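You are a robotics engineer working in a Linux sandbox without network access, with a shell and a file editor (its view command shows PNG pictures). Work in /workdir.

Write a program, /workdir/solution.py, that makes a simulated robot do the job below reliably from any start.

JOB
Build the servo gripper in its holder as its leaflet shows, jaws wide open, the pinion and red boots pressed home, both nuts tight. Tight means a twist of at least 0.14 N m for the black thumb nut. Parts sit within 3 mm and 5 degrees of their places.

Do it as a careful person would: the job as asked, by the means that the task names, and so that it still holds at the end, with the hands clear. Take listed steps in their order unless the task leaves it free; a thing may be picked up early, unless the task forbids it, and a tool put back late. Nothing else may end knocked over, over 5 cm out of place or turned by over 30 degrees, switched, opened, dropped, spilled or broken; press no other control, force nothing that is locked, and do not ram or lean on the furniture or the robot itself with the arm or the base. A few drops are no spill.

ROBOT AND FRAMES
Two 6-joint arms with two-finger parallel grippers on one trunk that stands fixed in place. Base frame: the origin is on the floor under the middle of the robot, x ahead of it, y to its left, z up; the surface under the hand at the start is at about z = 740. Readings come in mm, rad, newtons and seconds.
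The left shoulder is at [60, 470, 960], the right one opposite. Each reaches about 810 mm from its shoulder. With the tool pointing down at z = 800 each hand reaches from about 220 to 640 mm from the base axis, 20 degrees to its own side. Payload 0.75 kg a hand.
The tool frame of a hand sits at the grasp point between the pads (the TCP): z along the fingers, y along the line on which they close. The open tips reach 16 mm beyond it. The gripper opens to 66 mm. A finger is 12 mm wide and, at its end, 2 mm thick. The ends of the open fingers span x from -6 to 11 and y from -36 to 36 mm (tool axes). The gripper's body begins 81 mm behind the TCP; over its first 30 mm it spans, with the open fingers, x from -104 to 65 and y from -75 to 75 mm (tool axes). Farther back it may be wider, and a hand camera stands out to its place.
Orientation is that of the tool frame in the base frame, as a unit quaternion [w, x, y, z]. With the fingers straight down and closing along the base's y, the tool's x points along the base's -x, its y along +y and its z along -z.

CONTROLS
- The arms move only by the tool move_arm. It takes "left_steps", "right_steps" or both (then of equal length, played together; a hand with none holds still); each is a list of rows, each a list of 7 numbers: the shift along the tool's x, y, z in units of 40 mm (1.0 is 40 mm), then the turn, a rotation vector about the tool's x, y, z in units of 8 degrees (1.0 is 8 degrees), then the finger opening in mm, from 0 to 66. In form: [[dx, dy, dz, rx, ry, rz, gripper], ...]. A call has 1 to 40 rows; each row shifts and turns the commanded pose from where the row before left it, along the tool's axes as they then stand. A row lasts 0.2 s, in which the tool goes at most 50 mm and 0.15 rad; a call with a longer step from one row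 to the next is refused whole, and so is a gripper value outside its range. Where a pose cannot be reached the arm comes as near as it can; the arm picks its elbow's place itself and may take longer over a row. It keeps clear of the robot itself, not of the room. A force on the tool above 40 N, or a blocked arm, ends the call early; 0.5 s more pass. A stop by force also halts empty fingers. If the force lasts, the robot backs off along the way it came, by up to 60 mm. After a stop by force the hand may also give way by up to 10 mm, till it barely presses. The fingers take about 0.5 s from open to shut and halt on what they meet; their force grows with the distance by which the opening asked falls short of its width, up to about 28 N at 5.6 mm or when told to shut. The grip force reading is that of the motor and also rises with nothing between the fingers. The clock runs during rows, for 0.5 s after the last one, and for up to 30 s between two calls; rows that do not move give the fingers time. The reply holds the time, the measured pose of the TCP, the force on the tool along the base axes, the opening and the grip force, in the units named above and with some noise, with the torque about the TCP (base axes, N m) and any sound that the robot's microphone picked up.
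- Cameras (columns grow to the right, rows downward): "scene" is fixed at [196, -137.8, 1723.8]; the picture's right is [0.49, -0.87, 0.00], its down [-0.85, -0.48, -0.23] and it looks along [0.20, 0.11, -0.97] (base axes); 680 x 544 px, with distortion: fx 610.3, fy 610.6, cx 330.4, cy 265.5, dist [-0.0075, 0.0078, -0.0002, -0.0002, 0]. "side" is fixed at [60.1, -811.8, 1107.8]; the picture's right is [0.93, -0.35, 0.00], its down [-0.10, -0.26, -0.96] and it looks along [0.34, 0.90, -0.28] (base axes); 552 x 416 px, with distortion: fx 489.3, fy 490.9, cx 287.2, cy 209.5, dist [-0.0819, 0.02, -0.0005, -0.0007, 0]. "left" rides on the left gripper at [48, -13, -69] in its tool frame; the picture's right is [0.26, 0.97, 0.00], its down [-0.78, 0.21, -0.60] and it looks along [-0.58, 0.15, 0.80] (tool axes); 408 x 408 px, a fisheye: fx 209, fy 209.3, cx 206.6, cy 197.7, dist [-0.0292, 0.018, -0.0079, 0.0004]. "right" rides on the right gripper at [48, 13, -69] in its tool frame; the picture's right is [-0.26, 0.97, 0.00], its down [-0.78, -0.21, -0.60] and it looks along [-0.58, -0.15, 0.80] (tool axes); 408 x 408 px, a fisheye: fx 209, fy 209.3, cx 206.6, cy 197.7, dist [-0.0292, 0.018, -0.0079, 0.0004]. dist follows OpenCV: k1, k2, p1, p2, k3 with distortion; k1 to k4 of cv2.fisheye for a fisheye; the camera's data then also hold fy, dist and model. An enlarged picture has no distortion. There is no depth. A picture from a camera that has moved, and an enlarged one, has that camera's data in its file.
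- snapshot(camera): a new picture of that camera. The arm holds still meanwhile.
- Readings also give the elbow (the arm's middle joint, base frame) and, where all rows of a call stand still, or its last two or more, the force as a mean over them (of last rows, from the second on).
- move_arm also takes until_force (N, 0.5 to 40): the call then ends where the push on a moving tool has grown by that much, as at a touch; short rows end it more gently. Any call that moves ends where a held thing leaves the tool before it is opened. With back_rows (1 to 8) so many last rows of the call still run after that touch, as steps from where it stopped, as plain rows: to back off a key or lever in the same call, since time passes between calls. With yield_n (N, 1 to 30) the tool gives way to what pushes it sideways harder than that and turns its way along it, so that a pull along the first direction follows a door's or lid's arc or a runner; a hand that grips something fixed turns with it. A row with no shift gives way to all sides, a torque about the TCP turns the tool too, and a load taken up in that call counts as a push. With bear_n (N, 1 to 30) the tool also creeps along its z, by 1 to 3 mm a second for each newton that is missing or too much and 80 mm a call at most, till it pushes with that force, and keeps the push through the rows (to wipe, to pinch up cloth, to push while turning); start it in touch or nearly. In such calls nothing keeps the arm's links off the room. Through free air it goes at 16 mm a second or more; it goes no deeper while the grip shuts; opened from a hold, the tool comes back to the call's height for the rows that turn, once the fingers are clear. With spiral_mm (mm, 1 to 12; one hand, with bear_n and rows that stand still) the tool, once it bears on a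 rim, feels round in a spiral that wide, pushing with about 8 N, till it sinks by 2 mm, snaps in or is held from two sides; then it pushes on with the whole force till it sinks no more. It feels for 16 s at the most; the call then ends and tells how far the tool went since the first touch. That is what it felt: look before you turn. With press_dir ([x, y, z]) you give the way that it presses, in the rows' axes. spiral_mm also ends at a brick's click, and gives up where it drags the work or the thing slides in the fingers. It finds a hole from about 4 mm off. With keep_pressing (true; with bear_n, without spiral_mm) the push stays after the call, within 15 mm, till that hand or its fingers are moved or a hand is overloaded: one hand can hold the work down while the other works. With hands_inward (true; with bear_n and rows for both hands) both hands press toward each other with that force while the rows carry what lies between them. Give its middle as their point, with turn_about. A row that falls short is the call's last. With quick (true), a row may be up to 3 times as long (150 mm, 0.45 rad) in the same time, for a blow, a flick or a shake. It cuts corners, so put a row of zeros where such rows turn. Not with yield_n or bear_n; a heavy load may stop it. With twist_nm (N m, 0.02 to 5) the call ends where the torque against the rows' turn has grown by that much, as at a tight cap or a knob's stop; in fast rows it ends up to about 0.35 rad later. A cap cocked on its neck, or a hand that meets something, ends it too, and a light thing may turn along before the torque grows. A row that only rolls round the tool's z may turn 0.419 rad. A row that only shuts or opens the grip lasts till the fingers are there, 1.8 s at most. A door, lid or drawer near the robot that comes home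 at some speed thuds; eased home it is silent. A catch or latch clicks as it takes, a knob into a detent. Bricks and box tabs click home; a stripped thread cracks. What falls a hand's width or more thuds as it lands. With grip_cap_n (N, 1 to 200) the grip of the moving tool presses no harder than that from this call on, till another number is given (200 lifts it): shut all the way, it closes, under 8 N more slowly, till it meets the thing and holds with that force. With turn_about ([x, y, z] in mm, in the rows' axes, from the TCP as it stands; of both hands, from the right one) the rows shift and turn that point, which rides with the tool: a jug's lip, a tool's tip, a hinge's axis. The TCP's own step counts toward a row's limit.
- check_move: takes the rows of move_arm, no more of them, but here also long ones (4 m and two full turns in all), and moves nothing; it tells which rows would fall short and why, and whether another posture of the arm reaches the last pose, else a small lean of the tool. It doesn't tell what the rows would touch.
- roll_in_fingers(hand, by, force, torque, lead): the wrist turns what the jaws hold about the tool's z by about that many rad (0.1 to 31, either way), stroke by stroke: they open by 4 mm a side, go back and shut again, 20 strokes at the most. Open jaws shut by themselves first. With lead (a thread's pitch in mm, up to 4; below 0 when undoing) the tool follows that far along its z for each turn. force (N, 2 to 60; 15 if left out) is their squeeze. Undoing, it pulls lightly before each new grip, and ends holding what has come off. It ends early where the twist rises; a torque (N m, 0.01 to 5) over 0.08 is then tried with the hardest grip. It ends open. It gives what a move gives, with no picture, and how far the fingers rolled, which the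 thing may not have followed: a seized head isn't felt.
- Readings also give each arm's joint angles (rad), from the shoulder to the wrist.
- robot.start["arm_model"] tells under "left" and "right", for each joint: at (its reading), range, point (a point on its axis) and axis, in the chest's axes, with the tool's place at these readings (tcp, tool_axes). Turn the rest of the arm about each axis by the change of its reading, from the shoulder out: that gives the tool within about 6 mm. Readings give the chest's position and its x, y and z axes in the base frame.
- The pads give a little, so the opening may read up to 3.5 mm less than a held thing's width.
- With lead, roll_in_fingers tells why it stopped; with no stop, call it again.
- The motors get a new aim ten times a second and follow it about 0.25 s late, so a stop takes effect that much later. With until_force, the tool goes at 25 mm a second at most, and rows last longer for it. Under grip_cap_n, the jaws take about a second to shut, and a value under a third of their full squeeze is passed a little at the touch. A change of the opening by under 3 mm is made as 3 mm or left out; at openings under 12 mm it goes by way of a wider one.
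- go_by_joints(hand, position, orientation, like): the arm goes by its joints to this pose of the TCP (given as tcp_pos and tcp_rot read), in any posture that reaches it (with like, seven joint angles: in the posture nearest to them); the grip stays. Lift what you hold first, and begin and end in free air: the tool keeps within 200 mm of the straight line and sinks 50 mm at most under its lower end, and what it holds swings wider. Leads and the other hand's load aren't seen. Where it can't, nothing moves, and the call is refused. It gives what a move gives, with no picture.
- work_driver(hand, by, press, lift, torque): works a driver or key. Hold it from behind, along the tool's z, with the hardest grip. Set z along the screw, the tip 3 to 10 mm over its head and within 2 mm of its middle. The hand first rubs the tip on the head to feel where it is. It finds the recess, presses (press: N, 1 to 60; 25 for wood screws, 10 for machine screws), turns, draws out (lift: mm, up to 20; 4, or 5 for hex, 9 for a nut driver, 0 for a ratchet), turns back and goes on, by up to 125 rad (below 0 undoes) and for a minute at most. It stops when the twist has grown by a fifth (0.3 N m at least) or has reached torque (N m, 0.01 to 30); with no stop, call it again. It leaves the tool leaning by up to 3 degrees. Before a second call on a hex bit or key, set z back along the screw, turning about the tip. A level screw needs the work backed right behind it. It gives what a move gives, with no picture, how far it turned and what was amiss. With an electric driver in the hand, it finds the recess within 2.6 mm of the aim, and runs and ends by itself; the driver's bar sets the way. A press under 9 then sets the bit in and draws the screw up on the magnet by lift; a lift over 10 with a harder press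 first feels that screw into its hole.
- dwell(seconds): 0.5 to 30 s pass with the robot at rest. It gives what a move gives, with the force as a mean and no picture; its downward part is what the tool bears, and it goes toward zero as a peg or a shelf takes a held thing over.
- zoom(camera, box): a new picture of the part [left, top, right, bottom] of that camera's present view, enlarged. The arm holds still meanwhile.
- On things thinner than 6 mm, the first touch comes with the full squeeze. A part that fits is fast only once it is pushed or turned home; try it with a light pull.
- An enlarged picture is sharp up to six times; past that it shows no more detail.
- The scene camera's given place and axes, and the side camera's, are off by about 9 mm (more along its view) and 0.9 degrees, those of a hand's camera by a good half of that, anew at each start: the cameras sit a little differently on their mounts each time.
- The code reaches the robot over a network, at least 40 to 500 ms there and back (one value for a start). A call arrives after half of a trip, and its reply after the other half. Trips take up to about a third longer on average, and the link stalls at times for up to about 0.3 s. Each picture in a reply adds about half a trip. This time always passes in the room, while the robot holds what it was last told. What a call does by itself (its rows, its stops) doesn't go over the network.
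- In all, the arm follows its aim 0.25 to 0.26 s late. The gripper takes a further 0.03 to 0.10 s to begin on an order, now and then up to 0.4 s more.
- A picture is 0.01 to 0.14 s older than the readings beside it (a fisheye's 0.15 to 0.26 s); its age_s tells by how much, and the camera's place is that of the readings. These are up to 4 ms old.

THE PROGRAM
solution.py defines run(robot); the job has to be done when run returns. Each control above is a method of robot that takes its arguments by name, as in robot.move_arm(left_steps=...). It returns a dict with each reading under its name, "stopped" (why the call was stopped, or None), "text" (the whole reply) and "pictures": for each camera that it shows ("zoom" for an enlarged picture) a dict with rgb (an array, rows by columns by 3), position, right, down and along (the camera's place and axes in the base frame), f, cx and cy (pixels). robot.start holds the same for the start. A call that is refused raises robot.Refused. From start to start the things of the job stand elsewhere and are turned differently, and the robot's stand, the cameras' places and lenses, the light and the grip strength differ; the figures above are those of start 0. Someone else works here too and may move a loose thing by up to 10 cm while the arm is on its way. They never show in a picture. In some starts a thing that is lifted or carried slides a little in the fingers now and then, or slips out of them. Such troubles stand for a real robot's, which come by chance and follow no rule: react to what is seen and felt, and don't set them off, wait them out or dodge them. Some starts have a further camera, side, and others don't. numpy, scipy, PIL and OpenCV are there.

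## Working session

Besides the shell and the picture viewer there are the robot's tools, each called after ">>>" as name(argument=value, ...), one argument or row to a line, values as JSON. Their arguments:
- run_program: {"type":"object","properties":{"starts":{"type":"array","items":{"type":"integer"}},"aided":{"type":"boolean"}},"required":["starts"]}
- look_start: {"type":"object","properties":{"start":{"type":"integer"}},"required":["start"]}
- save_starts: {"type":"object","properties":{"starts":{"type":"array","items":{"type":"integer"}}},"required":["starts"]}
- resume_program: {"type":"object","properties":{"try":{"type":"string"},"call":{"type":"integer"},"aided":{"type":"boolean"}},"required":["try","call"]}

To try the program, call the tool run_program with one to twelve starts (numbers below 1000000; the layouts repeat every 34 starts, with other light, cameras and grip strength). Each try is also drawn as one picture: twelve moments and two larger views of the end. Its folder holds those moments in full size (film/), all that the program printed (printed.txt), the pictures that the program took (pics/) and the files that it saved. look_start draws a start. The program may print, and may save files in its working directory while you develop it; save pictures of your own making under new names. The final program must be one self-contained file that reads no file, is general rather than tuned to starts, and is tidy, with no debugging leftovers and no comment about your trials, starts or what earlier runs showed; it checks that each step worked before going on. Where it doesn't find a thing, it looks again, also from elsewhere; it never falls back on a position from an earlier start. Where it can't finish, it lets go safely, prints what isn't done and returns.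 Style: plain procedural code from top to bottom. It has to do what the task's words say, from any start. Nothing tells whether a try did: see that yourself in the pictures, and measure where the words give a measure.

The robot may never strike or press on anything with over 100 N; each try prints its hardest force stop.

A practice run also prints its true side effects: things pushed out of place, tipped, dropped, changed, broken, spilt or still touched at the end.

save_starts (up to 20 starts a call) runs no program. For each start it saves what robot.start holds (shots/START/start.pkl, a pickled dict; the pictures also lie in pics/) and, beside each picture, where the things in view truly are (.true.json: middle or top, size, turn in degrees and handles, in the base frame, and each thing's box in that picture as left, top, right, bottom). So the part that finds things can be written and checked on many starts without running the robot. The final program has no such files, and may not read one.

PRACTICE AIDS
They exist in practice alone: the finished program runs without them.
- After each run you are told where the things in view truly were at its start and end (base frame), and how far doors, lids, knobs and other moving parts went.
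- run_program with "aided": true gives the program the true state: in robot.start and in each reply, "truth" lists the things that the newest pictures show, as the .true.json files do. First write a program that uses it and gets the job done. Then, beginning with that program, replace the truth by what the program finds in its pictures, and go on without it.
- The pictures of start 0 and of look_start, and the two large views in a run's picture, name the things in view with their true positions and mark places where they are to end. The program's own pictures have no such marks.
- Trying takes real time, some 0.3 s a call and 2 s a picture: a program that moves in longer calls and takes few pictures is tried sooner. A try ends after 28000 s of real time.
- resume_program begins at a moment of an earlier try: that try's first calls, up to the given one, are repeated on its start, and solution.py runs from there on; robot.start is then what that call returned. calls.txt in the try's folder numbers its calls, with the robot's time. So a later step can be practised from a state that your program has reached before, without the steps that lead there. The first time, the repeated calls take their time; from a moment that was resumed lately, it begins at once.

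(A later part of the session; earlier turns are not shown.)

```bash
cd /workdir && cat src/a_geometry.py src/b_shapes.py src/c_models.py
```

```text
import itertools

import cv2
import numpy as np
from scipy.spatial import ConvexHull

# ---------------------------------------------------------------------------
# Poses: 4 x 4 matrices, millimetres and radians
# ---------------------------------------------------------------------------

DEG = np.pi / 180
UP = np.array([0.0, 0.0, 1.0])


def unit(v):
    return np.asarray(v, float) / (np.linalg.norm(v, axis=-1, keepdims=True) + 1e-12)


def shift(x, y=None, z=None):
    pose = np.eye(4)
    pose[:3, 3] = x if y is None else (x, y, z)
    return pose


def turn(vector):
    pose = np.eye(4)
    pose[:3, :3] = cv2.Rodrigues(np.asarray(vector, float))[0]
    return pose


def turn_x(angle):
    return turn([angle, 0, 0])


def turn_y(angle):
    return turn([0, angle, 0])


def turn_z(angle):
    return turn([0, 0, angle])


def inverse(pose):
    result = np.eye(4)
    result[:3, :3] = pose[:3, :3].T
    result[:3, 3] = -pose[:3, :3].T @ pose[:3, 3]
    return result


def apply(pose, points):
    return np.asarray(points, float) @ pose[:3, :3].T + pose[:3, 3]


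def from_six(six):
    """Pose from a shift and a rotation vector."""
    return shift(six[:3]) @ turn(six[3:])


def to_six(pose):
    rot = pose[:3, :3]
    axis = np.array([rot[2, 1] - rot[1, 2], rot[0, 2] - rot[2, 0], rot[1, 0] - rot[0, 1]]) / 2
    sine, cosine = np.linalg.norm(axis), (np.trace(rot) - 1) / 2
    if cosine < -0.99:
        vector = cv2.Rodrigues(np.ascontiguousarray(rot))[0].ravel()
    else:
        vector = axis * (np.arctan2(sine, cosine) / sine if sine > 1e-9 else 1.0)
    return np.concatenate([pose[:3, 3], vector])


def yaw_of(pose):
    return np.arctan2(pose[1, 0] - pose[0, 1], pose[0, 0] + pose[1, 1])


def tilt_of(pose):
    return np.arccos(np.clip(pose[2, 2], -1, 1))


def wrap(angle, period=2 * np.pi):
    return (angle + period / 2) % period - period / 2


def spread(mm, degrees):
    """The covariance of a pose, from one or three standard deviations of each kind."""
    return np.diag(np.concatenate([np.ones(3) * mm, np.ones(3) * degrees * DEG]) ** 2)


def between(start, end, share):
    """The pose that share of the way along the straight line and the shortest turn."""
    pose = start @ turn(to_six(inverse(start) @ end)[3:] * share)
    pose[:3, 3] = start[:3, 3] + share * (end[:3, 3] - start[:3, 3])
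    return pose


def lifted(pose, height):
    return shift(0, 0, height) @ pose


def about(pivot, motion):
    """A motion that is given along the pivot's axes."""
    return pivot @ motion @ inverse(pivot)


# ---------------------------------------------------------------------------
# Shapes: convex solids (what they hide and hit) and their edges (what is seen)
# ---------------------------------------------------------------------------

EDGE_STEP = 1.5


def hull_planes(corners):
    """Faces [nx, ny, nz, d] of the convex hull; inside is n.p + d < 0."""
    planes = ConvexHull(corners).equations
    return planes[np.unique(planes.round(4), axis=0, return_index=True)[1]]


def segment(a, b):
    """Samples [point, direction] along a straight edge."""
    a, b = np.asarray(a, float), np.asarray(b, float)
    count = max(1, int(round(np.linalg.norm(b - a) / EDGE_STEP)))
    points = a + (np.arange(count)[:, None] + 0.5) / count * (b - a)
    return np.hstack([points, np.tile(unit(b - a), (count, 1))])


def outline(polygon, z):
    return np.vstack([segment([*a, z], [*b, z]) for a, b in zip(polygon, np.roll(polygon, -1, 0))])


def circle(x, y, radius, z):
    count = max(12, int(2 * np.pi * radius / EDGE_STEP))
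    a = np.arange(count) * 2 * np.pi / count
    return np.column_stack([x + radius * np.cos(a), y + radius * np.sin(a), 0 * a + z,
                            -np.sin(a), np.cos(a), 0 * a])


def rectangle(x0, x1, y0, y1):
    return np.array([[x0, y0], [x1, y0], [x1, y1], [x0, y1]], float)


def raised(polygon, z0, z1):
    return np.array([[x, y, z] for z in (z0, z1) for x, y in polygon])


def block(x0, x1, y0, y1, z0, z1):
    polygon = rectangle(x0, x1, y0, y1)
    edges = [outline(polygon, z0), outline(polygon, z1)]
    edges += [segment([x, y, z0], [x, y, z1]) for x, y in polygon]
    return {"corners": raised(polygon, z0, z1), "edges": np.vstack(edges)}


def loft(near, far):
    """The solid between two polygons in space; the far one's sides are no edges."""
    edges = [segment(a, b) for a, b in [*zip(near, far), *zip(near, np.roll(near, -1, 0))]]
    return {"corners": np.vstack([near, far]).astype(float), "edges": np.vstack(edges)}


def rounded_slab(half_x, half_y, radius, z0, z1):
    polygon = []
    for quarter, (sx, sy) in enumerate([(1, 1), (-1, 1), (-1, -1), (1, -1)]):
        for a in (quarter + np.linspace(0, 1, 4)) * np.pi / 2:
            polygon.append([sx * (half_x - radius) + radius * np.cos(a),
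                            sy * (half_y - radius) + radius * np.sin(a)])
    polygon = np.array(polygon)
    return {"corners": raised(polygon, z0, z1),
            "edges": np.vstack([outline(polygon, z0), outline(polygon, z1)])}


def cylinder(x, y, radius, z0, z1, rims=(0, 1)):
    a = np.arange(16) * np.pi / 8
    polygon = np.column_stack([x + radius * np.cos(a), y + radius * np.sin(a)])
    edges = [np.zeros((0, 6))] + [circle(x, y, radius, (z0, z1)[rim]) for rim in rims]
    return {"corners": raised(polygon, z0, z1), "edges": np.vstack(edges),
            "round": (x, y, radius, z0, z1)}


def depth_outside(solids, points):
    """How far each point lies outside the nearest solid (below zero: inside)."""
    planes, starts = solids
    distance = points @ planes[:, :3].T + planes[:, 3]
    return np.maximum.reduceat(distance, starts, axis=1).min(axis=1)


def join_solids(plane_sets):
    starts = np.cumsum([0] + [len(planes) for planes in plane_sets[:-1]])
    return np.vstack(plane_sets), starts


def make_shape(pieces, marks=(), hidden=()):
    """Union of pieces. Marks are further edges; hidden pieces have no edges."""
    solids = join_solids([hull_planes(piece["corners"]) for piece in [*pieces, *hidden]])
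    edges = np.vstack([piece["edges"] for piece in pieces])
    first = unit(np.cross(edges[:, 3:], [0.31, 0.17, 0.93]))
    second = np.cross(edges[:, 3:], first)
    filled = sum(depth_outside(solids, edges[:, :3] + 0.4 * (np.cos(a) * first + np.sin(a) * second)) < 0
                 for a in (np.arange(24) + 0.37) * np.pi / 12)
    edges = edges[(np.abs(filled - 12) > 2) & (filled < 22)]
    corners = np.vstack([piece["corners"] for piece in [*pieces, *hidden]])
    return {"solids": solids, "edges": np.vstack([edges, *marks]), "marks": np.vstack([edges[:0], *marks]),
            "corners": corners,
            "low": corners.min(axis=0), "high": corners.max(axis=0),
            "pieces": [piece["corners"] for piece in [*pieces, *hidden]],
            "rounds": [piece["round"] for piece in pieces if "round" in piece]}


# ---------------------------------------------------------------------------
# The kit and the gripper. A part's frame has z up as it is built in, from its underside.
# ---------------------------------------------------------------------------

SIDES = (-1, 1)
STUD_Y = 33.0
TOOTH = 2 * np.pi / 24


def mirrored(side, near, far):
    return sorted([side * near, side * far])


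def housing_shape():
    """The origin is on the table under the servo's shaft."""
    pieces = [block(-42, -10.6, -42, 42, 4, 32.7), block(30.6, 42, -42, 42, 4, 32.7)]
    for side in SIDES:
        pieces += [block(-42, 42, *mirrored(side, 10.6, 42), 4, 32.7),
                   block(-42, 42, *mirrored(side, 27, 42), 32.7, 45),
                   cylinder(0, side * STUD_Y, 3, 45, 72.5, rims=())]
    marks = [circle(0, side * STUD_Y, 2.7, 72.7) for side in SIDES] + [outline(rectangle(-10.6, 30.6, -10.6, 10.6), 32.7)]
    return make_shape(pieces, marks, hidden=[block(-12, 32, -12, 12, 4, 7)])


def holder_shape():
    """The tray that the housing stands in, with a millimetre of play."""
    pieces = []
    for side in SIDES:
        pieces += [block(-48, 48, *mirrored(side, 43.3, 48), 0, 18),
                   block(*mirrored(side, 43.3, 48), -48, 48, 0, 18),
                   block(*mirrored(side, 48, 57.5), -47.7, 47.7, 0, 3)]
    return make_shape(pieces, [circle(side * 53.5, y, 3.7, 3.3) for side in SIDES for y in (-35.8, 35.8)])


def servo_shape():
    pieces = [block(-19.75, 19.75, -9.85, 9.85, 0.3, 34.9), block(-26.7, 26.7, -8.9, 8.9, 25.1, 27.4),
              cylinder(-9.9, 0, 3, 35.9, 41.8, rims=())]
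    holes = [circle(a * 24.1, b * 4.95, 1.8, 27.4) for a in SIDES for b in SIDES]
    return make_shape(pieces, holes + [circle(-9.9, 0, 3, 41.8)] * 3)


def plate_shape():
    pieces, marks = [rounded_slab(50, 42, 5, 0, 4)], [circle(0, 0, 7.4, 4)]
    for side in SIDES:
        pieces += [block(-50, 50, *mirrored(side, 20.4, 24.6), 4, 12),
                   block(*mirrored(side, 46.5, 50), -20.4, 20.4, 4, 10),
                   cylinder(0, side * STUD_Y, 8, 4, 12)]
        pieces += [block(*mirrored(end, 15, 46.5), *mirrored(side, 8.8, 11.2), 4, 5.5) for end in SIDES]
        marks.append(circle(0, side * STUD_Y, 3.3, 12))
    return make_shape(pieces, marks)


def pinion_shape():
    marks = [circle(0, 0, 5.2, 25.1)]
    for tooth in range(24):
        flanks = [[11.0, -1.0, 12.15], [13.15, -0.35, 12.15], [13.15, 0.35, 12.15], [11.0, 1.0, 12.15]]
        a, b, c, d = apply(turn_z(tooth * TOOTH), flanks)
        marks += [segment(a, b), segment(c, d)]
    pieces = [cylinder(0, 0, 6.12, 12.15, 24.2), cylinder(0, 0, 12.85, 4.3, 12.05, rims=())]
    return make_shape(pieces, marks, hidden=[cylinder(0, 0, 6, 0, 4.3)])


def rack_shape():
    """The origin is under the post's middle; the bar runs along -x with its teeth toward -y."""
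    pieces = [block(-6, 6, -8, 8, 0, 48.8), block(-56, 6, 12, 20, 0, 7.6), block(-6, 6, 8, 12, 2.5, 7.6)]
    return make_shape(pieces, [outline(rectangle(-4.8, 4.8, -6.8, 6.8), 50)])


def cover_shape():
    holes = [circle(0, 0, 6.5, 8)] + [circle(0, side * STUD_Y, 3.3, 8) for side in SIDES]
    return make_shape([rounded_slab(18, 42, 8, 0, 8)], holes)


def nut_shape():
    pieces = [cylinder(0, 0, 10.7, 7, 14.9, rims=(1,)), cylinder(0, 0, 6.75, 0, 7, rims=(0,))]
    return make_shape(pieces, [circle(0, 0, 9.6, 16), circle(0, 0, 3.4, 0)])


def boot_shape():
    mouth, seam = outline(rectangle(-7.6, 7.6, -9.5, 9.5), 0), outline(rectangle(-9.25, 9.25, -11.25, 11.25), 20.8)
    return make_shape([block(-9.25, 9.25, -11.25, 11.25, 0, 23.7)], [mouth, seam])


def finger_shape(side):
    """One finger of the shut gripper, in the tool frame."""
    mirror = np.array([1, side, 1])
    tip = np.array([[-0.9, 0, 16], [9.3, 0, 16], [9.3, 0.1, 16], [-0.9, 0.1, 16]])
    middle = np.array([[-14.4, 3.7, -22], [16.3, 3.7, -22], [16.3, 19.4, -22], [-14.4, 19.4, -22]])
    root = [(16.3, -22), (25, -31), (28, -38), (27, -44), (21, -50), (21, -81), (-22, -81), (-22, -45), (-14.4, -22)]
    root = np.array([[min(x, most), y, z] for x, z in root for y, most in ((4.5, 19), (15, 28), (24, 28))])
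    return make_shape([loft(tip * mirror, middle * mirror)], hidden=[{"corners": root * mirror}])


SHAPES = {"holder": holder_shape(), "housing": housing_shape(), "servo": servo_shape(), "plate": plate_shape(),
          "pinion": pinion_shape(), "rack": rack_shape(), "cover": cover_shape(), "nut": nut_shape(),
          "boot": boot_shape()}
FINGERS = {side: finger_shape(side) for side in SIDES}


def surface_points(corners, gap):
    """Points on a convex solid, its corners and edges first, so that each spot on it has one within the gap."""
    weights = np.array([(a, b, 30 - a - b) for a in range(31) for b in range(31 - a)]) / 30
    triangles, points = corners[ConvexHull(corners).simplices], list(corners)
    for shares in (weights[weights.min(axis=1) == 0], weights):
        surface = (shares @ triangles).reshape(-1, 3)
        gaps = np.linalg.norm(surface[:, None] - points, axis=2).min(axis=1)
        while gaps.max() > gap:
            points.append(surface[np.argmax(gaps)])
            gaps = np.minimum(gaps, np.linalg.norm(surface - points[-1], axis=1))
    return np.array(points)


def hand_points():
    """The gripper's bar, its two camera housings and the wrist."""
    solids = [block(-25, 25, -76, 76, -110, -80), block(38, 65, -25, 25, -86, -57),
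              block(-104, -62, -23, 23, -125, -87), block(-45, 32, -32, 32, -235, -110)]
    return np.vstack([surface_points(solid["corners"], gap) for solid, gap in zip(solids, (7, 7, 10, 18))])


TIP = np.array([4.2, 0.0, 15.0])
HAND_POINTS = hand_points()
HAND_CORNERS = HAND_POINTS[ConvexHull(HAND_POINTS).vertices]
FINGER_POINTS = np.vstack([surface_points(piece, gap) for piece, gap in zip(FINGERS[1]["pieces"], (3, 6))])


def finger_points(opening):
    return np.vstack([(FINGER_POINTS + [0, opening / 2, 0]) * [1, side, 1] for side in SIDES])


def finger_bodies(tool, opening):
    return [(FINGERS[side], tool @ shift(0, side * opening / 2, 0)) for side in SIDES]
```

```bash
cd /workdir && cat src/d_vision.py src/e_arm.py
```

```text
# ---------------------------------------------------------------------------
# Finding a known shape in a picture. A body is a pair (shape, pose).
# ---------------------------------------------------------------------------

def make_view(picture):
    """An enlarged picture with its lens and its colour gradients."""
    rgb = cv2.GaussianBlur(np.asarray(picture["rgb"], np.float32), (0, 0), 0.8)
    red, green, blue = np.moveaxis(rgb, 2, 0)
    tones = np.dstack([(red + green + blue) / 3, (red - green) * 0.9, (red + green - 2 * blue) * 0.5])
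    level = cv2.GaussianBlur(tones[..., 0], (0, 0), 7)[..., None] + 25
    gradients = np.dstack([cv2.Sobel(tones, cv2.CV_32F, 1, 0), cv2.Sobel(tones, cv2.CV_32F, 0, 1)]) / (8 * level)
    grain = float(np.median(np.linalg.norm(gradients[::3, ::3], axis=2)))
    return {"rgb": rgb, "gradients": gradients, "faint": 0.003 + 1.5 * grain,
            "f": picture["f"], "centre": np.array([picture["cx"], picture["cy"]]),
            "size": np.array(rgb.shape[1::-1])}


def project(view, points):
    """Pixels of points that are given in the camera's frame."""
    return points[..., :2] / np.maximum(points[..., 2:], 1e-3) * view["f"] + view["centre"]


def sample(image, pixels):
    pixels = np.asarray(pixels, np.float32)
    flat = pixels.reshape(-1, 2)
    padded = np.vstack([flat, np.zeros((-len(flat) % 256 + 256, 2), np.float32)]).reshape(-1, 256, 2)
    values = cv2.remap(image, padded, None, cv2.INTER_LINEAR, borderMode=cv2.BORDER_REPLICATE)
    return values.reshape(-1, *image.shape[2:])[:len(flat)].reshape(*pixels.shape[:-1], *image.shape[2:])


def in_picture(view, points, margin=3):
    pixels = project(view, points)
    return (points[:, 2] > 10) & np.all((pixels > margin) & (pixels < view["size"] - 1 - margin), axis=1)


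def blocked(bodies, points, grow=-0.2):
    """Whether the bodies stand between the camera and each point (all in the camera's frame)."""
    result = np.zeros(len(points), bool)
    for shape, pose in bodies:
        planes, starts = shape["solids"]
        normals = planes[:, :3] @ pose[:3, :3].T
        at_camera = planes[:, 3] - normals @ pose[:3, 3] - grow
        rate = points @ normals.T
        rate[np.abs(rate) < 1e-9] = 1e-9
        crossing = -at_camera / rate
        enter = np.maximum.reduceat(np.where(rate < 0, crossing, 0), starts, axis=1)
        leave = np.minimum.reduceat(np.where(rate > 0, crossing, 1), starts, axis=1)
        result |= np.any(np.maximum(enter, 0) < np.minimum(leave, 1), axis=1)
    return result


def seen_edges(view, bodies, screens=(), most=600):
    """Edge samples of the bodies that nothing hides, in the camera's frame."""
    edges = []
    for shape, pose in bodies:
        eye = inverse(pose)[:3, 3]
        own = [shape["edges"]]
        for x, y, radius, z0, z1 in shape["rounds"]:
            away = np.hypot(eye[0] - x, eye[1] - y)
            if away > 1.2 * radius:
                for side in (-1, 1):
                    a = np.arctan2(eye[1] - y, eye[0] - x) + side * np.arccos(radius / away)
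                    foot = [x + radius * np.cos(a), y + radius * np.sin(a)]
                    own.append(segment([*foot, z0], [*foot, z1]))
        own = np.vstack(own)
        edges.append(np.hstack([apply(pose, own[:, :3]), own[:, 3:] @ pose[:3, :3].T]))
    edges = np.vstack(edges)
    edges = edges[in_picture(view, edges[:, :3])]
    edges = edges[np.linalg.norm(np.cross(unit(edges[:, :3]), edges[:, 3:]), axis=1) > 0.25]
    edges = edges[::1 + len(edges) // (3 * most)]
    edges = edges[~blocked(bodies, edges[:, :3])]
    edges = edges[~blocked(screens, edges[:, :3], grow=0.6)]
    return edges[::1 + len(edges) // (2 * most)]


def edge_pixels(view, edges):
    """Where the edge samples lie in the picture, and their normals there."""
    pixels = project(view, edges[:, :3])
    along = unit(project(view, edges[:, :3] + 0.1 * edges[:, 3:]) - pixels)
    return pixels, along[:, ::-1] * [1, -1]


def edge_strength(view, pixels, normals):
    """Change of colour across the normals, and the part of it that runs the wrong way."""
    gradient = np.concatenate([sample(view["gradients"][..., :3], pixels),
                               sample(view["gradients"][..., 3:], pixels)], axis=-1)
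    nx, ny = normals[..., :1], normals[..., 1:]
    across = np.linalg.norm(gradient[..., :3] * nx + gradient[..., 3:] * ny, axis=-1)
    along = np.linalg.norm(gradient[..., :3] * ny - gradient[..., 3:] * nx, axis=-1)
    return across, along


def match_edges(view, pixels, normals, reach):
    """For each sample the offset to the likeliest edge along its normal, and its merit."""
    offsets = np.arange(-24, 25) * max(0.5, reach / 20)
    offsets = offsets[np.abs(offsets) <= reach + 1]
    across, along = edge_strength(view, pixels[:, None] + offsets[:, None] * normals[:, None], normals[:, None])
    clear = np.maximum(across - 1.3 * along, 0)
    merit = clear ** 2 / (clear ** 2 + view["faint"] ** 2) * (0.75 + 0.25 * clear / (clear + 8 * view["faint"]))
    merit[:, 1:-1] *= (across[:, 1:-1] >= across[:, :-2]) & (across[:, 1:-1] >= across[:, 2:])
    merit[:, [0, -1]] = 0
    best = np.clip(np.argmax(merit * np.exp(-(offsets / reach) ** 2), axis=1), 1, len(offsets) - 2)
    rows = np.arange(len(pixels))
    before, at, after = (across[rows, best + k] for k in (-1, 0, 1))
    fine = np.clip((before - after) / (2 * np.minimum(before - 2 * at + after, -1e-9)), -0.5, 0.5)
    return offsets[best] + fine * (offsets[1] - offsets[0]), merit[rows, best]


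def pixel_slopes(view, points, normals, pivot):
    """How far samples move along their normals for small shifts and turns about the pivot."""
    depth = points[:, 2:]
    pull = np.hstack([normals, -np.sum(normals * points[:, :2], axis=1, keepdims=True) / depth]) * view["f"] / depth
    return np.hstack([pull @ pivot[:3, :3], np.cross(points - pivot[:3, 3], pull) @ pivot[:3, :3]])


def fit_edges(view, bodies, pivot, doubt, screens=(), start=None, reaches=(9, 6, 4, 3, 2, 2)):
    """Move the bodies as one, about the pivot, till their edges lie on the picture's.

    All poses are in the camera's frame. doubt is the covariance of the given place, along the
    pivot's axes. Gives the motion, the share of edges found, and the information that they hold.
    """
    motion, trust = np.eye(4) if start is None else start, np.linalg.inv(doubt)
    result = {"motion": motion, "six": np.zeros(6), "found": 0.0, "count": 0, "information": np.zeros((6, 6))}
    for reach in reaches:
        edges = seen_edges(view, [(shape, motion @ pose) for shape, pose in bodies], screens)
        if len(edges) < 12:
            return dict(result, found=0.0)
        pixels, normals = edge_pixels(view, edges)
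        offset, merit = match_edges(view, pixels, normals, reach)
        slopes = pixel_slopes(view, edges[:, :3], normals, motion @ pivot)
        so_far = to_six(inverse(pivot) @ motion @ pivot)
        worth = min(1.0, 40 / len(edges)) / max(0.5, reach / 5) ** 2
        step = np.zeros(6)
        for width in (1.2, 0.8, 0.6, 0.5):
            left_over = (offset - slopes @ step) / max(width * reach, 1.2)
            weight = worth * merit * np.maximum(1 - left_over ** 2, 0) ** 2
            information = slopes.T @ (slopes * weight[:, None])
            step = np.linalg.solve(information + trust, slopes.T @ (weight * offset) - trust @ so_far)
        motion = motion @ pivot @ from_six(step) @ inverse(pivot)
        near = np.exp(-((offset - slopes @ step) / 1.3) ** 2)
        result = {"motion": motion, "six": to_six(inverse(pivot) @ motion @ pivot),
                  "found": float(np.mean(merit * near)), "count": len(edges), "information": information}
    return result


def direction_maps(view, coarse):
    """For eight edge directions, how well an edge near each pixel agrees (every coarse-th pixel)."""
    if ("maps", coarse) not in view:
        gx, gy = view["gradients"][..., :3], view["gradients"][..., 3:]
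        xx, xy, yy = (gx * gx).sum(2), (gx * gy).sum(2), (gy * gy).sum(2)
        maps = []
        for a in np.arange(8) * np.pi / 8:
            across = xx * np.cos(a) ** 2 + xy * np.sin(2 * a) + yy * np.sin(a) ** 2
            clear = np.maximum(across - 4 * (xx + yy - across), 0).astype(np.float32)
            merit = cv2.dilate(clear / (clear + (2 * view["faint"]) ** 2), np.ones((coarse | 1, coarse | 1)))
            maps.append(cv2.GaussianBlur(merit, (0, 0), 0.6 * coarse)[::coarse, ::coarse])
        view["maps", coarse] = np.array(maps, np.float32)
    return view["maps", coarse]


def best_shift(view, pixels, normals, radius, coarse=3):
    """The shift in the picture, within the radius, that puts the most samples on edges."""
    span = int(radius / coarse) + 1
    maps = np.pad(direction_maps(view, coarse), ((0, 0), (span, span + 1), (span, span + 1)))
    bins = np.round(np.arctan2(normals[:, 1], normals[:, 0]) * 8 / np.pi).astype(int) % 8
    score = np.zeros((2 * span + 1, 2 * span + 1), np.float32)
    for (column, row), which in zip(np.round(pixels / coarse).astype(int), bins):
        score += maps[which, row:row + 2 * span + 1, column:column + 2 * span + 1]
    steps = np.arange(-span, span + 1)
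    score *= (1 - 0.12 * (steps[:, None] ** 2 + steps ** 2) / span ** 2) / len(pixels)
    row, column = np.unravel_index(np.argmax(score), score.shape)
    return np.array([steps[column], steps[row]]) * coarse, float(score[row, column])


def locate(view, bodies, pivot, doubt, screens=(), starts=None, radius=0.0, keep=3):
    """Like fit_edges, from several starting motions, each first slid by up to radius mm."""
    trials = []
    for start in starts or [np.eye(4)]:
        edges = seen_edges(view, [(shape, start @ pose) for shape, pose in bodies], screens, most=150)
        if len(edges) < 12:
            continue
        middle = np.median(edges[:, :3], axis=0)
        moved, score = best_shift(view, *edge_pixels(view, edges), radius * view["f"] / middle[2])
        target = unit(middle + [*(moved * middle[2] / view["f"]), 0]) * np.linalg.norm(middle)
        trials.append((score, shift(target - middle) @ start))
    trials.sort(key=lambda trial: -trial[0])
    fits = [fit_edges(view, bodies, pivot, doubt, screens, start) for _, start in trials[:keep]]
    fits.append(fit_edges(view, bodies, pivot, doubt, screens, (starts or [None])[0]))
    return max(fits, key=lambda fit: fit["found"] * min(1.0, fit["count"] / 40))


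# ---------------------------------------------------------------------------
# The arm's kinematics. Six joint angles, from the shoulder to the wrist.
# ---------------------------------------------------------------------------

HANDS = ("left", "right")
UPPER_ARM, FOREARM, HAND_LENGTH, ELBOW_BEND = 305.9, 300.0, 199.7, 0.196


def about_z(angle):
    c, s = np.cos(angle), np.sin(angle)
    return np.array([[c, -s, 0], [s, c, 0], [0, 0, 1]])


def about_y(angle):
    c, s = np.cos(angle), np.sin(angle)
    return np.array([[c, 0, s], [0, 1, 0], [-s, 0, c]])


def arm_frames(arm, joints):
    """The tool's pose, and the axis of each joint with a point on it."""
    way, shoulder = arm["way"], arm["shoulder"]
    base = about_z(way * joints[0])
    elbow = shoulder + (base @ about_y(joints[1] + ELBOW_BEND))[:, 2] * UPPER_ARM
    fore = base @ about_y(joints[1] + joints[2])
    wrist = elbow + fore[:, 2] * FOREARM
    rolled = fore @ about_z(way * joints[3])
    pose = np.eye(4)
    pose[:3, :3] = rolled @ about_y(joints[4]) @ about_z(way * joints[5])
    pose[:3, 3] = wrist + pose[:3, 2] * HAND_LENGTH
    axes = np.array([way * UP, base[:, 1], base[:, 1], way * fore[:, 2], rolled[:, 1], way * pose[:3, 2]])
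    return pose, axes, np.array([shoulder, shoulder, elbow, wrist, wrist, wrist])


def tool_pose(arm, joints):
    return arm_frames(arm, joints)[0]


def jacobian(arm, joints):
    """Shift (mm) and turn (rad) of the tool, along the base axes, for each joint."""
    pose, axes, points = arm_frames(arm, joints)
    return np.vstack([np.cross(axes, pose[:3, 3] - points).T, axes.T])


def wrist_of(arm, pose):
    """Where the wrist is for a pose of the tool, or for an array of them, from the shoulder."""
    return pose[..., :3, 3] - pose[..., :3, 2] * HAND_LENGTH - arm["shoulder"]


def joints_for(arm, pose):
    """The elbow-up posture for a pose, or for an array of them; out of reach, the arm is stretched."""
    x, y, z = np.moveaxis(wrist_of(arm, pose), -1, 0)
    reach = np.clip(np.sqrt(x * x + y * y + z * z), 60, UPPER_ARM + FOREARM - 0.5)
    heading, slope = np.arctan2(y, x), np.arctan2(np.hypot(x, y), z)
    upper = slope - np.arccos((UPPER_ARM ** 2 + reach ** 2 - FOREARM ** 2) / (2 * UPPER_ARM * reach))
    fore = slope + np.arccos((FOREARM ** 2 + reach ** 2 - UPPER_ARM ** 2) / (2 * FOREARM * reach))
    first, second, third = (np.moveaxis(pose[..., row, :3], -1, 0) for row in range(3))
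    ahead = np.cos(heading) * first + np.sin(heading) * second
    across = np.cos(heading) * second - np.sin(heading) * first
    over, along = np.cos(fore) * ahead - np.sin(fore) * third, np.sin(fore) * ahead + np.cos(fore) * third
    way = arm["way"]
    return np.stack([way * heading, upper - ELBOW_BEND, fore - upper + ELBOW_BEND,
                     way * np.arctan2(across[2], over[2]), np.arccos(np.clip(along[2], -1, 1)),
                     way * np.arctan2(along[1], -along[0])], axis=-1)
```

```bash
cd /workdir && cat src/f_calibration.py
```

```text
# ---------------------------------------------------------------------------
# Where everything truly is. One estimate holds the holder's place, each camera's
# mounting and each arm's errors; pictures of known shapes refine it.
# ---------------------------------------------------------------------------

UNKNOWNS = {"holder": slice(0, 4), "scene": slice(4, 10),
            "left": slice(10, 16), "left joints": slice(16, 22), "left play": slice(22, 28), "left base": slice(28, 31),
            "right": slice(31, 37), "right joints": slice(37, 43), "right play": slice(43, 49),
            "right base": slice(49, 52), "housing": slice(52, 55)}
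JOINT_OFFSETS = np.array([1.6, 0.6, 0.8, 5.0, 2.5, 5.0]) * DEG
JOINT_PLAY = np.array([0.001, 0.0015, 0.002, 0.004, 0.004, 0.004])
ARM_PLAY = spread(0.3, 0.1)
HOUSING_PLAY = np.array([0.8, 0.8, 0.9 * DEG])
TABLE_HEIGHT = 740.0


def camera_pose(picture):
    pose = shift(picture["position"])
    left, _, right = np.linalg.svd(np.column_stack([picture["right"], picture["down"], picture["along"]]))
    pose[:3, :3] = left @ right
    return pose


def read_pose(reply, hand):
    w, *vector = unit(reply[hand + "_tcp_rot"])
    return shift(reply[hand + "_tcp_pos"]) @ turn(unit(vector) * 2 * np.arctan2(np.linalg.norm(vector), w))


def start_work(robot):
    """Everything that the program keeps track of."""
    start = robot.start
    chest = np.array(start["chest position"])
    lenses = {name: {"pose": camera_pose(picture), "f": picture["f"], "fisheye": name in HANDS,
                     "centre": np.array([picture["cx"], picture["cy"]]), "size": picture["rgb"].shape[1::-1]}
              for name, picture in start["pictures"].items()}
    work = {"robot": robot, "lenses": lenses, "parts": [], "arms": {}, "touched": False, "fixtures": [], "heard": "",
            "shunned": [], "failed": [], "before": None, "leaflet": np.inf, "estimate": np.zeros(55)}
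    work["estimate"][2] = TABLE_HEIGHT
    for hand, way in zip(HANDS, SIDES):
        model = start["arm_model"][hand]
        arm = {"hand": hand, "way": way, "shoulder": chest + model["point"][1], "base": np.zeros(3),
               "limits": np.delete(model["range"], 2, axis=0), "grip": start[hand + "_opening"],
               "mount": inverse(read_pose(start, hand)) @ lenses[hand]["pose"], "slack": np.zeros(6),
               "holds": None, "bound": False, "looseness": 2.0, "looked from": np.zeros(6), "joints": np.zeros(6)}
        work["arms"][hand] = arm
        take_readings(arm, start)
        arm["slack"] = np.zeros(6)
    of_arm = [*np.diag(spread([4, 4, 9], 0.45)), *JOINT_OFFSETS ** 2, *JOINT_PLAY ** 2, 25, 25, 2]
    work["doubt"] = np.diag([900, 900, 4, 0.1, *np.diag(spread([6, 6, 14], 0.7)), *of_arm, *of_arm, 0, 0, 0])
    return work


def take_readings(arm, reply):
    """The pose reading is finer than the joint readings, except for its turn."""
    hand = arm["hand"]
    joints = np.delete(reply[hand + "_joint angles"], 2)
    error = to_six(read_pose(reply, hand) @ inverse(tool_pose(arm, joints)))
    error[:3] = reply[hand + "_tcp_pos"] + arm["base"] - tool_pose(arm, joints)[:3, 3]
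    scale = np.array([1, 1, 1, 80, 80, 80]) / 0.06
    slopes = jacobian(arm, joints) * scale[:, None]
    joints = joints + np.linalg.solve(slopes.T @ slopes + np.eye(6) / 0.0006 ** 2, slopes.T @ (error * scale))
    arm["slack"], arm["joints"] = arm["slack"] + arm["joints"] - joints, joints
    arm["opening"] = reply[hand + "_opening"]
    arm["force"], arm["torque"] = np.array(reply[hand + "_wrist_force"]), np.array(reply[hand + "_torque"])


def known(work, name, estimate=None):
    return (work["estimate"] if estimate is None else estimate)[UNKNOWNS[name]]


def holder_pose(work, estimate=None):
    """The housing's frame: where the holder is, and how the housing has slid in it."""
    x, y, z, yaw = known(work, "holder", estimate) + np.insert(known(work, "housing", estimate), 2, 0)
    return shift(x, y, z) @ turn_z(yaw)


def table_height(work):
    return known(work, "holder")[2]


def joint_errors(work, arm, estimate=None):
    return known(work, arm["hand"] + " joints", estimate) + known(work, arm["hand"] + " play", estimate)


def true_joints(work, arm):
    return arm["joints"] + joint_errors(work, arm)


def fade(work, name, kept, play):
    """Keep only a share of what was learnt about something that has this much play."""
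    which = UNKNOWNS[name]
    work["estimate"][which] *= kept
    work["doubt"][which] *= kept
    work["doubt"][:, which] *= kept
    work["doubt"][which, which] += (1 - kept ** 2) * np.diag(play) ** 2


def loosen(work, arm, joints):
    """What was learnt about the play in an arm's joints fades as they move to these angles."""
    kept = np.exp(-np.linalg.norm(joints - arm["looked from"]) / 0.4)
    fade(work, arm["hand"] + " play", kept, JOINT_PLAY * arm["looseness"])
    arm["looked from"] = joints


def true_tool(work, arm):
    return tool_pose(arm, true_joints(work, arm))


def true_mount(work, arm, estimate=None):
    return arm["mount"] @ from_six(known(work, arm["hand"], estimate))


def true_camera(work, view, estimate=None):
    """The true pose of the camera that took a view."""
    name = view["camera"]
    if name not in HANDS:
        return view["pose"] @ from_six(known(work, name, estimate))
    arm = work["arms"][name]
    tool = tool_pose(arm, view["joints"] + joint_errors(work, arm, estimate))
    return shift(known(work, name + " base", estimate) - arm["base"]) @ tool @ true_mount(work, arm, estimate)


def take_view(work, camera, points=None, margin=8.0):
    """An enlarged picture that holds the given points of the room, or all that the camera sees."""
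    lens, arm = work["lenses"][camera], work["arms"].get(camera)
    view = {"camera": camera, "pose": lens["pose"], "joints": arm["joints"] if arm else None}
    border = 60 if arm else 0
    low, high = np.array([border, border]), np.array(lens["size"]) - border
    if points is not None:
        points = apply(inverse(true_camera(work, view)), points)
        sideways = np.linalg.norm(points[:, :2], axis=1, keepdims=True) + 1e-9
        angle = np.arctan2(sideways, points[:, 2:])
        pixels = points[:, :2] / sideways * lens["f"] * (angle if arm else np.tan(np.minimum(angle, 1.4)))
        pixels = np.clip(pixels + lens["centre"], low, high)
        half = np.maximum(np.ptp(pixels, axis=0) / 2 + margin * lens["f"] / np.linalg.norm(points, axis=1).mean(), 34)
        middle = np.clip((pixels.min(axis=0) + pixels.max(axis=0)) / 2, low + 34, high - 34)
        low, high = np.maximum(middle - half, low), np.minimum(middle + half, high)
    picture = work["robot"].zoom(camera=camera, box=[int(v) for v in (*low, *high)])["pictures"]["zoom"]
    view.update(make_view(picture), pose=camera_pose(picture))
    if arm:
        loosen(work, arm, arm["joints"])
    return view


def placed(pose, bodies):
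    return [(shape, pose @ own) for shape, own in bodies]


def refine(work, view, bodies, pose_for, play, screens=(), least=0.4):
    """Fit bodies whose pose before the camera follows from the estimate, and learn from the fit."""
    estimate, doubt = work["estimate"], work["doubt"]
    pose = pose_for(estimate)
    back = inverse(pose)
    slopes = np.column_stack([to_six(back @ pose_for(estimate + step)) / 1e-4 for step in np.eye(len(estimate)) * 1e-4])
    expected = slopes @ doubt @ slopes.T + play
    radius = 2.5 * np.sqrt(np.trace(expected[:3, :3]))
    count = int(np.clip(4 * radius, 6, 90))
    guesses = np.random.default_rng(0).multivariate_normal(np.zeros(6), 2 * (expected + expected.T) / 2, count)
    starts = [np.eye(4)] + [pose @ from_six(guess) @ back for guess in guesses]
    fit = locate(view, placed(pose, bodies), pose, expected, screens, starts, 1.4 * radius, keep=1 + count // 12)
    fit["surprise"], fit["seen"] = fit["six"] @ np.linalg.solve(expected, fit["six"]), fit["motion"] @ pose
    fit["good"] = fit["found"] > least and fit["count"] > 25 and fit["surprise"] < (45 if fit["found"] > 0.5 else 14)
    note("refine", view["camera"], "found %.2f n %d surprise %.1f" % (fit["found"], fit["count"], fit["surprise"]), six(from_six(fit["six"])))  #D
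    sketch(view, "refine", placed(fit["motion"] @ pose, bodies), screens)  #D
    if fit["good"]:
        gain, information = doubt @ slopes.T, fit["information"]
        work["estimate"] = estimate + gain @ np.linalg.solve(expected, fit["six"])
        doubt = doubt - gain @ information @ np.linalg.solve(np.eye(6) + expected @ information, gain.T)
        work["doubt"] = (doubt + doubt.T) / 2
        for hand, arm in work["arms"].items():
            base = known(work, hand + " base").copy()
            arm.update(shoulder=arm["shoulder"] + base - arm["base"], base=base)
    return fit


def hand_screens(work, view, load=True):
    """The fingers, and what they hold, in the frame of their own camera."""
    arm = work["arms"].get(view["camera"])
    if arm is None:
        return []
    tool = inverse(true_mount(work, arm))
    screens = finger_bodies(tool, arm["opening"])
    if load and arm["holds"]:
        screens.append((SHAPES[arm["holds"]["kind"]], tool @ arm["in hand"]))
    return screens


def look_at_fingers(work, arm):
    """Learn how the hand's camera sits, from the open fingers."""
    bodies = finger_bodies(np.eye(4), arm["opening"])
    tips = [[x, side * 45, z] for side in SIDES for x, z in ((12, 16), (-8, -8))]
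    view = take_view(work, arm["hand"], apply(true_tool(work, arm), tips), margin=10)
    return refine(work, view, bodies, lambda estimate: inverse(true_mount(work, arm, estimate)),
                  spread(0.4, 0.3))["good"]


def built_bodies(work, but=None):
    """The holder, the housing and the parts that are built in, in the housing's frame."""
    return [(SHAPES["holder"], np.eye(4)), (SHAPES["housing"], np.eye(4))] + [
        (SHAPES[part["kind"]], part["seat"]) for part in work["parts"] if part["state"] == "built" and part is not but]


def loose_bodies(work, but=None):
    return [(SHAPES[part["kind"]], part["pose"]) for part in work["parts"]
            if part["state"] == "loose" and part["pose"] is not None and part is not but]


def housing_touched(work):
    """The housing may have slid in its holder."""
    work["touched"] = True
    fade(work, "housing", 0.7, HOUSING_PLAY)


def look_at_housing(work, camera):
    """Refine the estimate by a picture of the housing and of what is rigid with it."""
    rigid = ["housing", "plate", "cover"] + ([] if work["touched"] else ["holder"])
    is_rigid = [any(shape is SHAPES[kind] for kind in rigid) for shape, _ in built_bodies(work)]
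    bodies = list(itertools.compress(built_bodies(work), is_rigid))
    others = list(itertools.compress(built_bodies(work), np.logical_not(is_rigid)))
    unsure = np.diag(work["doubt"])[UNKNOWNS[camera + " joints"]].max() > (1.8 * DEG) ** 2 if camera in HANDS else True
    corners = np.vstack([apply(holder_pose(work) @ pose, shape["corners"]) for shape, pose in bodies])
    view = take_view(work, camera, corners, 25 if unsure else 6)
    screens = placed(inverse(true_camera(work, view)), placed(holder_pose(work), others) + loose_bodies(work))
    return refine(work, view, bodies,
                  lambda estimate: inverse(true_camera(work, view, estimate)) @ holder_pose(work, estimate),
                  ARM_PLAY, screens + hand_screens(work, view))
```

```bash
cd /workdir && cat src/g_motion.py
```

```text
# ---------------------------------------------------------------------------
# Moving. A joint stands still until its command leads it by the friction band,
# so each command is sent that far ahead, in the direction that the joint goes.
# ---------------------------------------------------------------------------

FRICTION_BAND = np.array([0.002, 0.0165, 0.006, 0.003, 0.004, 0.003])
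RESTING_LEAD = FRICTION_BAND * [1, 0.7, 1, 1, 1, 1]
STIFFNESS = np.array([75, 245, 225, 60, 70, 10]) * 1000.0
LANDING_SCATTER = np.array([0.0008, 0.001, 0.004, 0.002, 0.0015, 0.002])
SAFE_REACH = 592.0
WIDE_OPEN = 66.0
ROW_UNITS = np.array([40, 40, 40, 8 * DEG, 8 * DEG, 8 * DEG])


class Slipped(Exception):
    """The part has left the fingers."""


def point_slopes(arm, joints, point):
    """The Jacobian for a point that rides with the tool."""
    slopes = jacobian(arm, joints)
    slopes[:3] += np.cross(slopes[3:].T, tool_pose(arm, joints)[:3, :3] @ point).T
    return slopes


def pressing_lead(arm, newtons, point=TIP):
    """How far each command has to lead its joint for the point to press straight down."""
    return -newtons * point_slopes(arm, arm["joints"], point)[2] / STIFFNESS


def send(work, arm, commands, grip, **options):
    """Play joint commands, one to a row. Gives why it stopped, or None.

    Rows are relative, so the arm's slack (how far its command leads it) is kept count of.
    Unless the hand is bound by what it touches, the slack lies within the friction band.
    """
    before = arm["joints"]
    poses = [tool_pose(arm, joints) for joints in [before + arm["slack"], *commands]]
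    rows = []
    for start, end, opening in zip(poses, poses[1:], np.broadcast_to(grip, len(commands))):
        step = to_six(inverse(start) @ end)
        count = int(max(np.linalg.norm(step[:3]) / 48, np.linalg.norm(step[3:]) / 0.14)) + 1
        stages = [between(start, end, share) for share in np.linspace(0, 1, count + 1)]
        rows += [[*map(float, to_six(inverse(a) @ b) / ROW_UNITS), float(np.clip(opening, 0, WIDE_OPEN))]
                 for a, b in zip(stages, stages[1:])]
    for first in range(0, len(rows), 40):
        reply = work["robot"].move_arm(**{arm["hand"] + "_steps": rows[first:first + 40]}, **options)
        for each in work["arms"].values():
            take_readings(each, reply)
        work["heard"] += reply.get("heard") or ""
        if reply["stopped"]:
            break
    arm["grip"], arm["slack"] = rows[-1][6], commands[-1] - arm["joints"]
    if reply["stopped"]:
        arm["slack"] = pressing_lead(arm, max(arm["force"][2], 0))
    if arm["force"][2] < 9 and not arm["bound"]:
        arm["slack"] = np.clip(arm["slack"], -FRICTION_BAND, FRICTION_BAND)
    if arm["holds"] and arm["grip"] == 0 and (arm["opening"] < arm["width"] / 2 or "left the tool" in (reply["stopped"] or "")):
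        raise Slipped
    return reply["stopped"]


def leads_for(arm, path):
    """For each step of a path in joint angles, the lead that overcomes the friction."""
    lead, leads = np.clip(arm["slack"], -RESTING_LEAD, RESTING_LEAD), []
    for row in range(1, len(path)):
        ahead = path[min(row + 1, len(path) - 1)] - path[row - 1]
        lead = np.where(np.abs(ahead) > 0.0003, np.sign(ahead) * FRICTION_BAND, lead)
        leads.append(lead)
    return np.array(leads)


def follow(work, arm, path, grip=None, **options):
    """Go through true joint angles, one to a row."""
    path = np.vstack([arm["joints"], np.array(path) - joint_errors(work, arm)])
    leads = leads_for(arm, path)
    stopped = send(work, arm, path[1:] + leads, arm["grip"] if grip is None else grip, **options)
    if not stopped and arm["force"][2] < 6.5 and not arm["bound"]:
        trust = np.clip(np.abs(arm["joints"] - path[0]) / 0.012, 0, 0.6) + 0.4 * (np.abs(path[-1] - path[0]).max() > 0.25)
        arm["slack"] += trust * (leads[-1] - arm["slack"])
    return stopped


def paced(arm, joints_at, pace, least=1):
    """Joint angles along a way that runs from 0 to 1, at no more than pace mm a row, eased at both ends."""
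    shares = np.linspace(0, 1, 25)
    joints = np.unwrap([joints_at(share) for share in shares], axis=0)
    poses = [tool_pose(arm, q) for q in joints]
    steps = np.array([to_six(inverse(a) @ b) for a, b in zip(poses, poses[1:])])
    effort = np.max([np.linalg.norm(steps[:, :3], axis=1) / pace,
                     np.linalg.norm(steps[:, 3:], axis=1) / min(0.115, pace / 150),
                     np.abs(np.diff(joints, axis=0)).max(axis=1) / 0.2], axis=0)
    effort = np.concatenate([[0], np.cumsum(effort + 1e-9)])
    speeds = np.ones(max(least, int(np.ceil(effort[-1] + (1 if effort[-1] > 3 else 0)))))
    speeds[[0, -1]] = 0.5 if effort[-1] > 3 else 1
    along = np.interp(np.cumsum(speeds) / speeds.sum() * effort[-1], effort, shares)
    return np.column_stack([np.interp(along, shares, column) for column in joints.T])


def within_reach(arm, pose, reach=SAFE_REACH):
    """The pose, drawn level toward the shoulder as far as the reach needs."""
    wrist = wrist_of(arm, pose)
    excess = np.hypot(*wrist[:2]) - np.sqrt(max(reach ** 2 - wrist[2] ** 2, 1))
    return shift(-max(excess, 0) * unit(wrist * [1, 1, 0])) @ pose


def reachable_joints(arm, pose):
    return joints_for(arm, within_reach(arm, pose, UPPER_ARM + FOREARM - 3))


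def straight(arm, start, end, pace):
    return paced(arm, lambda share: reachable_joints(arm, between(start, end, share)), pace)


def glide(work, arm, pose, pace=12.0, **options):
    """Straight to a true pose of the tool."""
    return follow(work, arm, straight(arm, true_tool(work, arm), pose, pace), **options)


def miss(work, arm, pose, point=None):
    """How far the point (by default between the fingertips) and the tool's turn are from the pose."""
    tool, point = true_tool(work, arm), TIP if point is None else point
    return apply(pose, point) - apply(tool, point), to_six(pose @ inverse(tool))[3:]


def sparing_step(arm, slopes, wanted):
    """The joint step for a small motion. Each joint that moves lands a little off, so those that can be spared stay put."""
    choices = []
    for moving in itertools.product((0, 1), repeat=6):
        free = slopes * moving
        step = np.linalg.solve(free.T @ free + 900 * np.eye(6), free.T @ wanted)
        scatter = LANDING_SCATTER * np.where(step * arm["slack"] > 0, 1.0, 1.5) * np.linalg.norm(free, axis=0)
        choices.append((np.sum((slopes @ step - wanted) ** 2) + np.sum(scatter ** 2), step))
    return min(choices, key=lambda choice: choice[0])[1]


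def nudge(work, arm, pose, point=TIP, pace=5.0):
    """A short move."""
    joints, scale = true_joints(work, arm), 1 / np.array([0.4, 0.4, 1.0, 0.7 * DEG, 0.7 * DEG, 0.4 * DEG])
    offset, angle = miss(work, arm, pose, point)
    step = sparing_step(arm, point_slopes(arm, joints, point) * scale[:, None], np.concatenate([offset, angle]) * scale)
    if np.abs(step).max() > 0.06:
        return glide(work, arm, pose, pace)
    count = int(np.linalg.norm(offset) / pace) + 1
    return follow(work, arm, [joints + step * (row + 1) / count for row in range(count)])


def take_aim(work, arm, pose, point, mm, radius):
    """Hover where a stroke of the shoulder alone leads to the pose, true to so many mm within the radius of the point."""
    scale = np.array([1 / mm, 1 / mm, 0, 0.25 / mm / DEG, 0.25 / mm / DEG, radius / mm])
    for attempt in range(12):
        joints = true_joints(work, arm)
        slopes, wanted = point_slopes(arm, joints, point), np.concatenate(miss(work, arm, pose, point))
        swing = slopes[:, 1] / slopes[2, 1]
        left_over = (wanted - swing * wanted[2]) * scale
        note(" aim", (wanted - swing * wanted[2])[:2].round(2), (wanted[3:] / DEG).round(1), "h %.1f" % -wanted[2])  #D
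        if np.linalg.norm(left_over) < 1.2 + 0.12 * attempt and 1 < -wanted[2] < 8:
            return
        step = sparing_step(arm, (slopes - np.outer(swing, slopes[2])) * scale[:, None], left_over)
        height = slopes[2] @ step - wanted[2]
        if not 2 < height < 7:
            step[1] = (4 - height) / slopes[2, 1]
        follow(work, arm, [joints + step])


def swing_by(work, arm, height, point):
    """Up or down by the shoulder alone, which keeps the tool on one arc."""
    joints, count = true_joints(work, arm), int(abs(height) / 3) + 1
    step = np.eye(6)[1] * height / point_slopes(arm, joints, point)[2, 1]
    return follow(work, arm, [joints + step * (row + 1) / count for row in range(count)])


def rub(work, arm, pose, point, radius, newtons=3.0):
    """Bear down lightly and circle in on the pose. The shoulder only presses; the other joints steer."""
    joints, steers = true_joints(work, arm), np.array([1, 0, 1, 1, 1, 1])
    scale = np.array([1, 1, 3, 30, 30, 10 + radius])
    slopes = point_slopes(arm, joints, point) * steers * scale[:, None]
    offset, angle = miss(work, arm, pose, point)
    path = [arm["joints"]]
    for row in range(24):
        circling = 2.2 * (1 - row / 23) * np.array([np.cos(1.1 * row), np.sin(1.1 * row)])
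        wanted = np.array([*(offset[:2] + circling), 0, 0, 0, angle[2]]) * scale
        path.append(arm["joints"] + np.linalg.solve(slopes.T @ slopes + 300 * np.eye(6), slopes.T @ wanted))
    leads = np.where(steers, leads_for(arm, np.array(path)), FRICTION_BAND) + pressing_lead(arm, newtons, point)
    return send(work, arm, path[1:] + leads, arm["grip"])


def sink(work, arm, pose, heights, point=TIP):
    """Down to heights over a pose, stage by stage, till something is in the way."""
    for height in heights:
        stopped = nudge(work, arm, lifted(pose, height), point)
        note("sink", height, miss(work, arm, lifted(pose, height), point)[0].round(1), arm["force"].round())  #D
        if stopped or arm["force"][2] > 9:
            break


def settle(work, arm, pose, heights):
    """Like sink, and on till the fingertips are at the pose. Tells whether they got there."""
    sink(work, arm, pose, heights)
    for _ in range(3):
        offset = miss(work, arm, pose)[0]
        if arm["force"][2] > 9 or np.abs(offset).max() < 1.6:
            break
        nudge(work, arm, pose)
        note("settle", miss(work, arm, pose)[0].round(1), arm["force"].round())  #D
    return arm["force"][2] <= 9 and np.abs(miss(work, arm, pose)[0]).max() < 3


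def set_grip(work, arm, opening, rows=1, **options):
    send(work, arm, [arm["joints"] + arm["slack"]] * rows, opening, **options)
    return arm["opening"]


def press_down(work, arm, newtons, point):
    """Press straight down where the hand is."""
    arm["bound"] = True
    lead = pressing_lead(arm, newtons, point)
    start, end = arm["joints"] + arm["slack"], arm["joints"] + lead + np.sign(lead) * FRICTION_BAND * [0, 1, 0, 0, 0, 0]
    return send(work, arm, [(start + end) / 2, end, end], arm["grip"])


def ease_off(work, arm):
    """Take back whatever push the hand has, without moving it."""
    send(work, arm, [arm["joints"] + arm["slack"] * share for share in (0.5, 0)], arm["grip"])


def lowest_point(arm, pose):
    points = [HAND_CORNERS, finger_points(arm["opening"])]
    if arm["holds"]:
        points.append(apply(arm["in hand"], SHAPES[arm["holds"]["kind"]]["corners"]))
    return (np.vstack(points) @ pose[2, :3]).min() + pose[2, 3]


def travel_height(work):
    tops = [apply(pose, shape["corners"])[:, 2].max() for shape, pose in built_bodies(work)]
    return table_height(work) + max(tops) + 18


def at_travel_height(work, arm, pose):
    return within_reach(arm, lifted(pose, max(0.0, travel_height(work) - lowest_point(arm, pose))))


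def rise(work, arm):
    """Straight up till hand and load clear everything on the table."""
    for _ in range(3):
        start = true_tool(work, arm)
        if lowest_point(arm, start) > travel_height(work) - 7:
            break
        glide(work, arm, at_travel_height(work, arm, start), 18.0)


def travel(work, arm, pose, grip=None):
    """Up, over by the joints, and down to the pose."""
    rise(work, arm)
    first, last = at_travel_height(work, arm, true_tool(work, arm)), at_travel_height(work, arm, pose)
    begin, end = reachable_joints(arm, first), reachable_joints(arm, last)
    loosen(work, arm, end)
    begin[5] += 2 * np.pi * np.round((true_joints(work, arm)[5] - begin[5]) / (2 * np.pi))

    def over(share):
        joints = begin + share * (end - begin)
        raised_joints = reachable_joints(arm, at_travel_height(work, arm, tool_pose(arm, joints)))
        return joints + wrap(raised_joints - joints)

    legs = [paced(arm, over, 38.0)]
    if np.linalg.norm(last[:3, 3] - pose[:3, 3]) > 1:
        legs.append(straight(arm, last, pose, 18.0))
    stopped = follow(work, arm, np.vstack([*legs, legs[-1][-1]]), grip)
    if stopped or np.linalg.norm(miss(work, arm, pose)[0]) > 12:  #D
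        note("TRAVEL SHORT", stopped, miss(work, arm, pose))  #D
    return stopped


def tool_along(heading, lean, flipped=False):
    """The tool pointing down, leaning toward the heading; flipped, its camera is on the upper side."""
    return turn_z(heading) @ turn_y(np.pi - lean) @ turn_z(np.pi * flipped)


def park(work, arm):
    """Out of the way of the other arm and of the scene camera."""
    place = arm["shoulder"] + [235, 0, 70]
    pose = shift(place) @ tool_along(0, 0)
    if np.linalg.norm(true_tool(work, arm)[:3, 3] - place) > 40:
        travel(work, arm, pose, None if arm["holds"] else WIDE_OPEN)


def make_room(work, arm=None):
    """Park every arm but the given one."""
    for other in work["arms"].values():
        if other is not arm:
            park(work, other)
```

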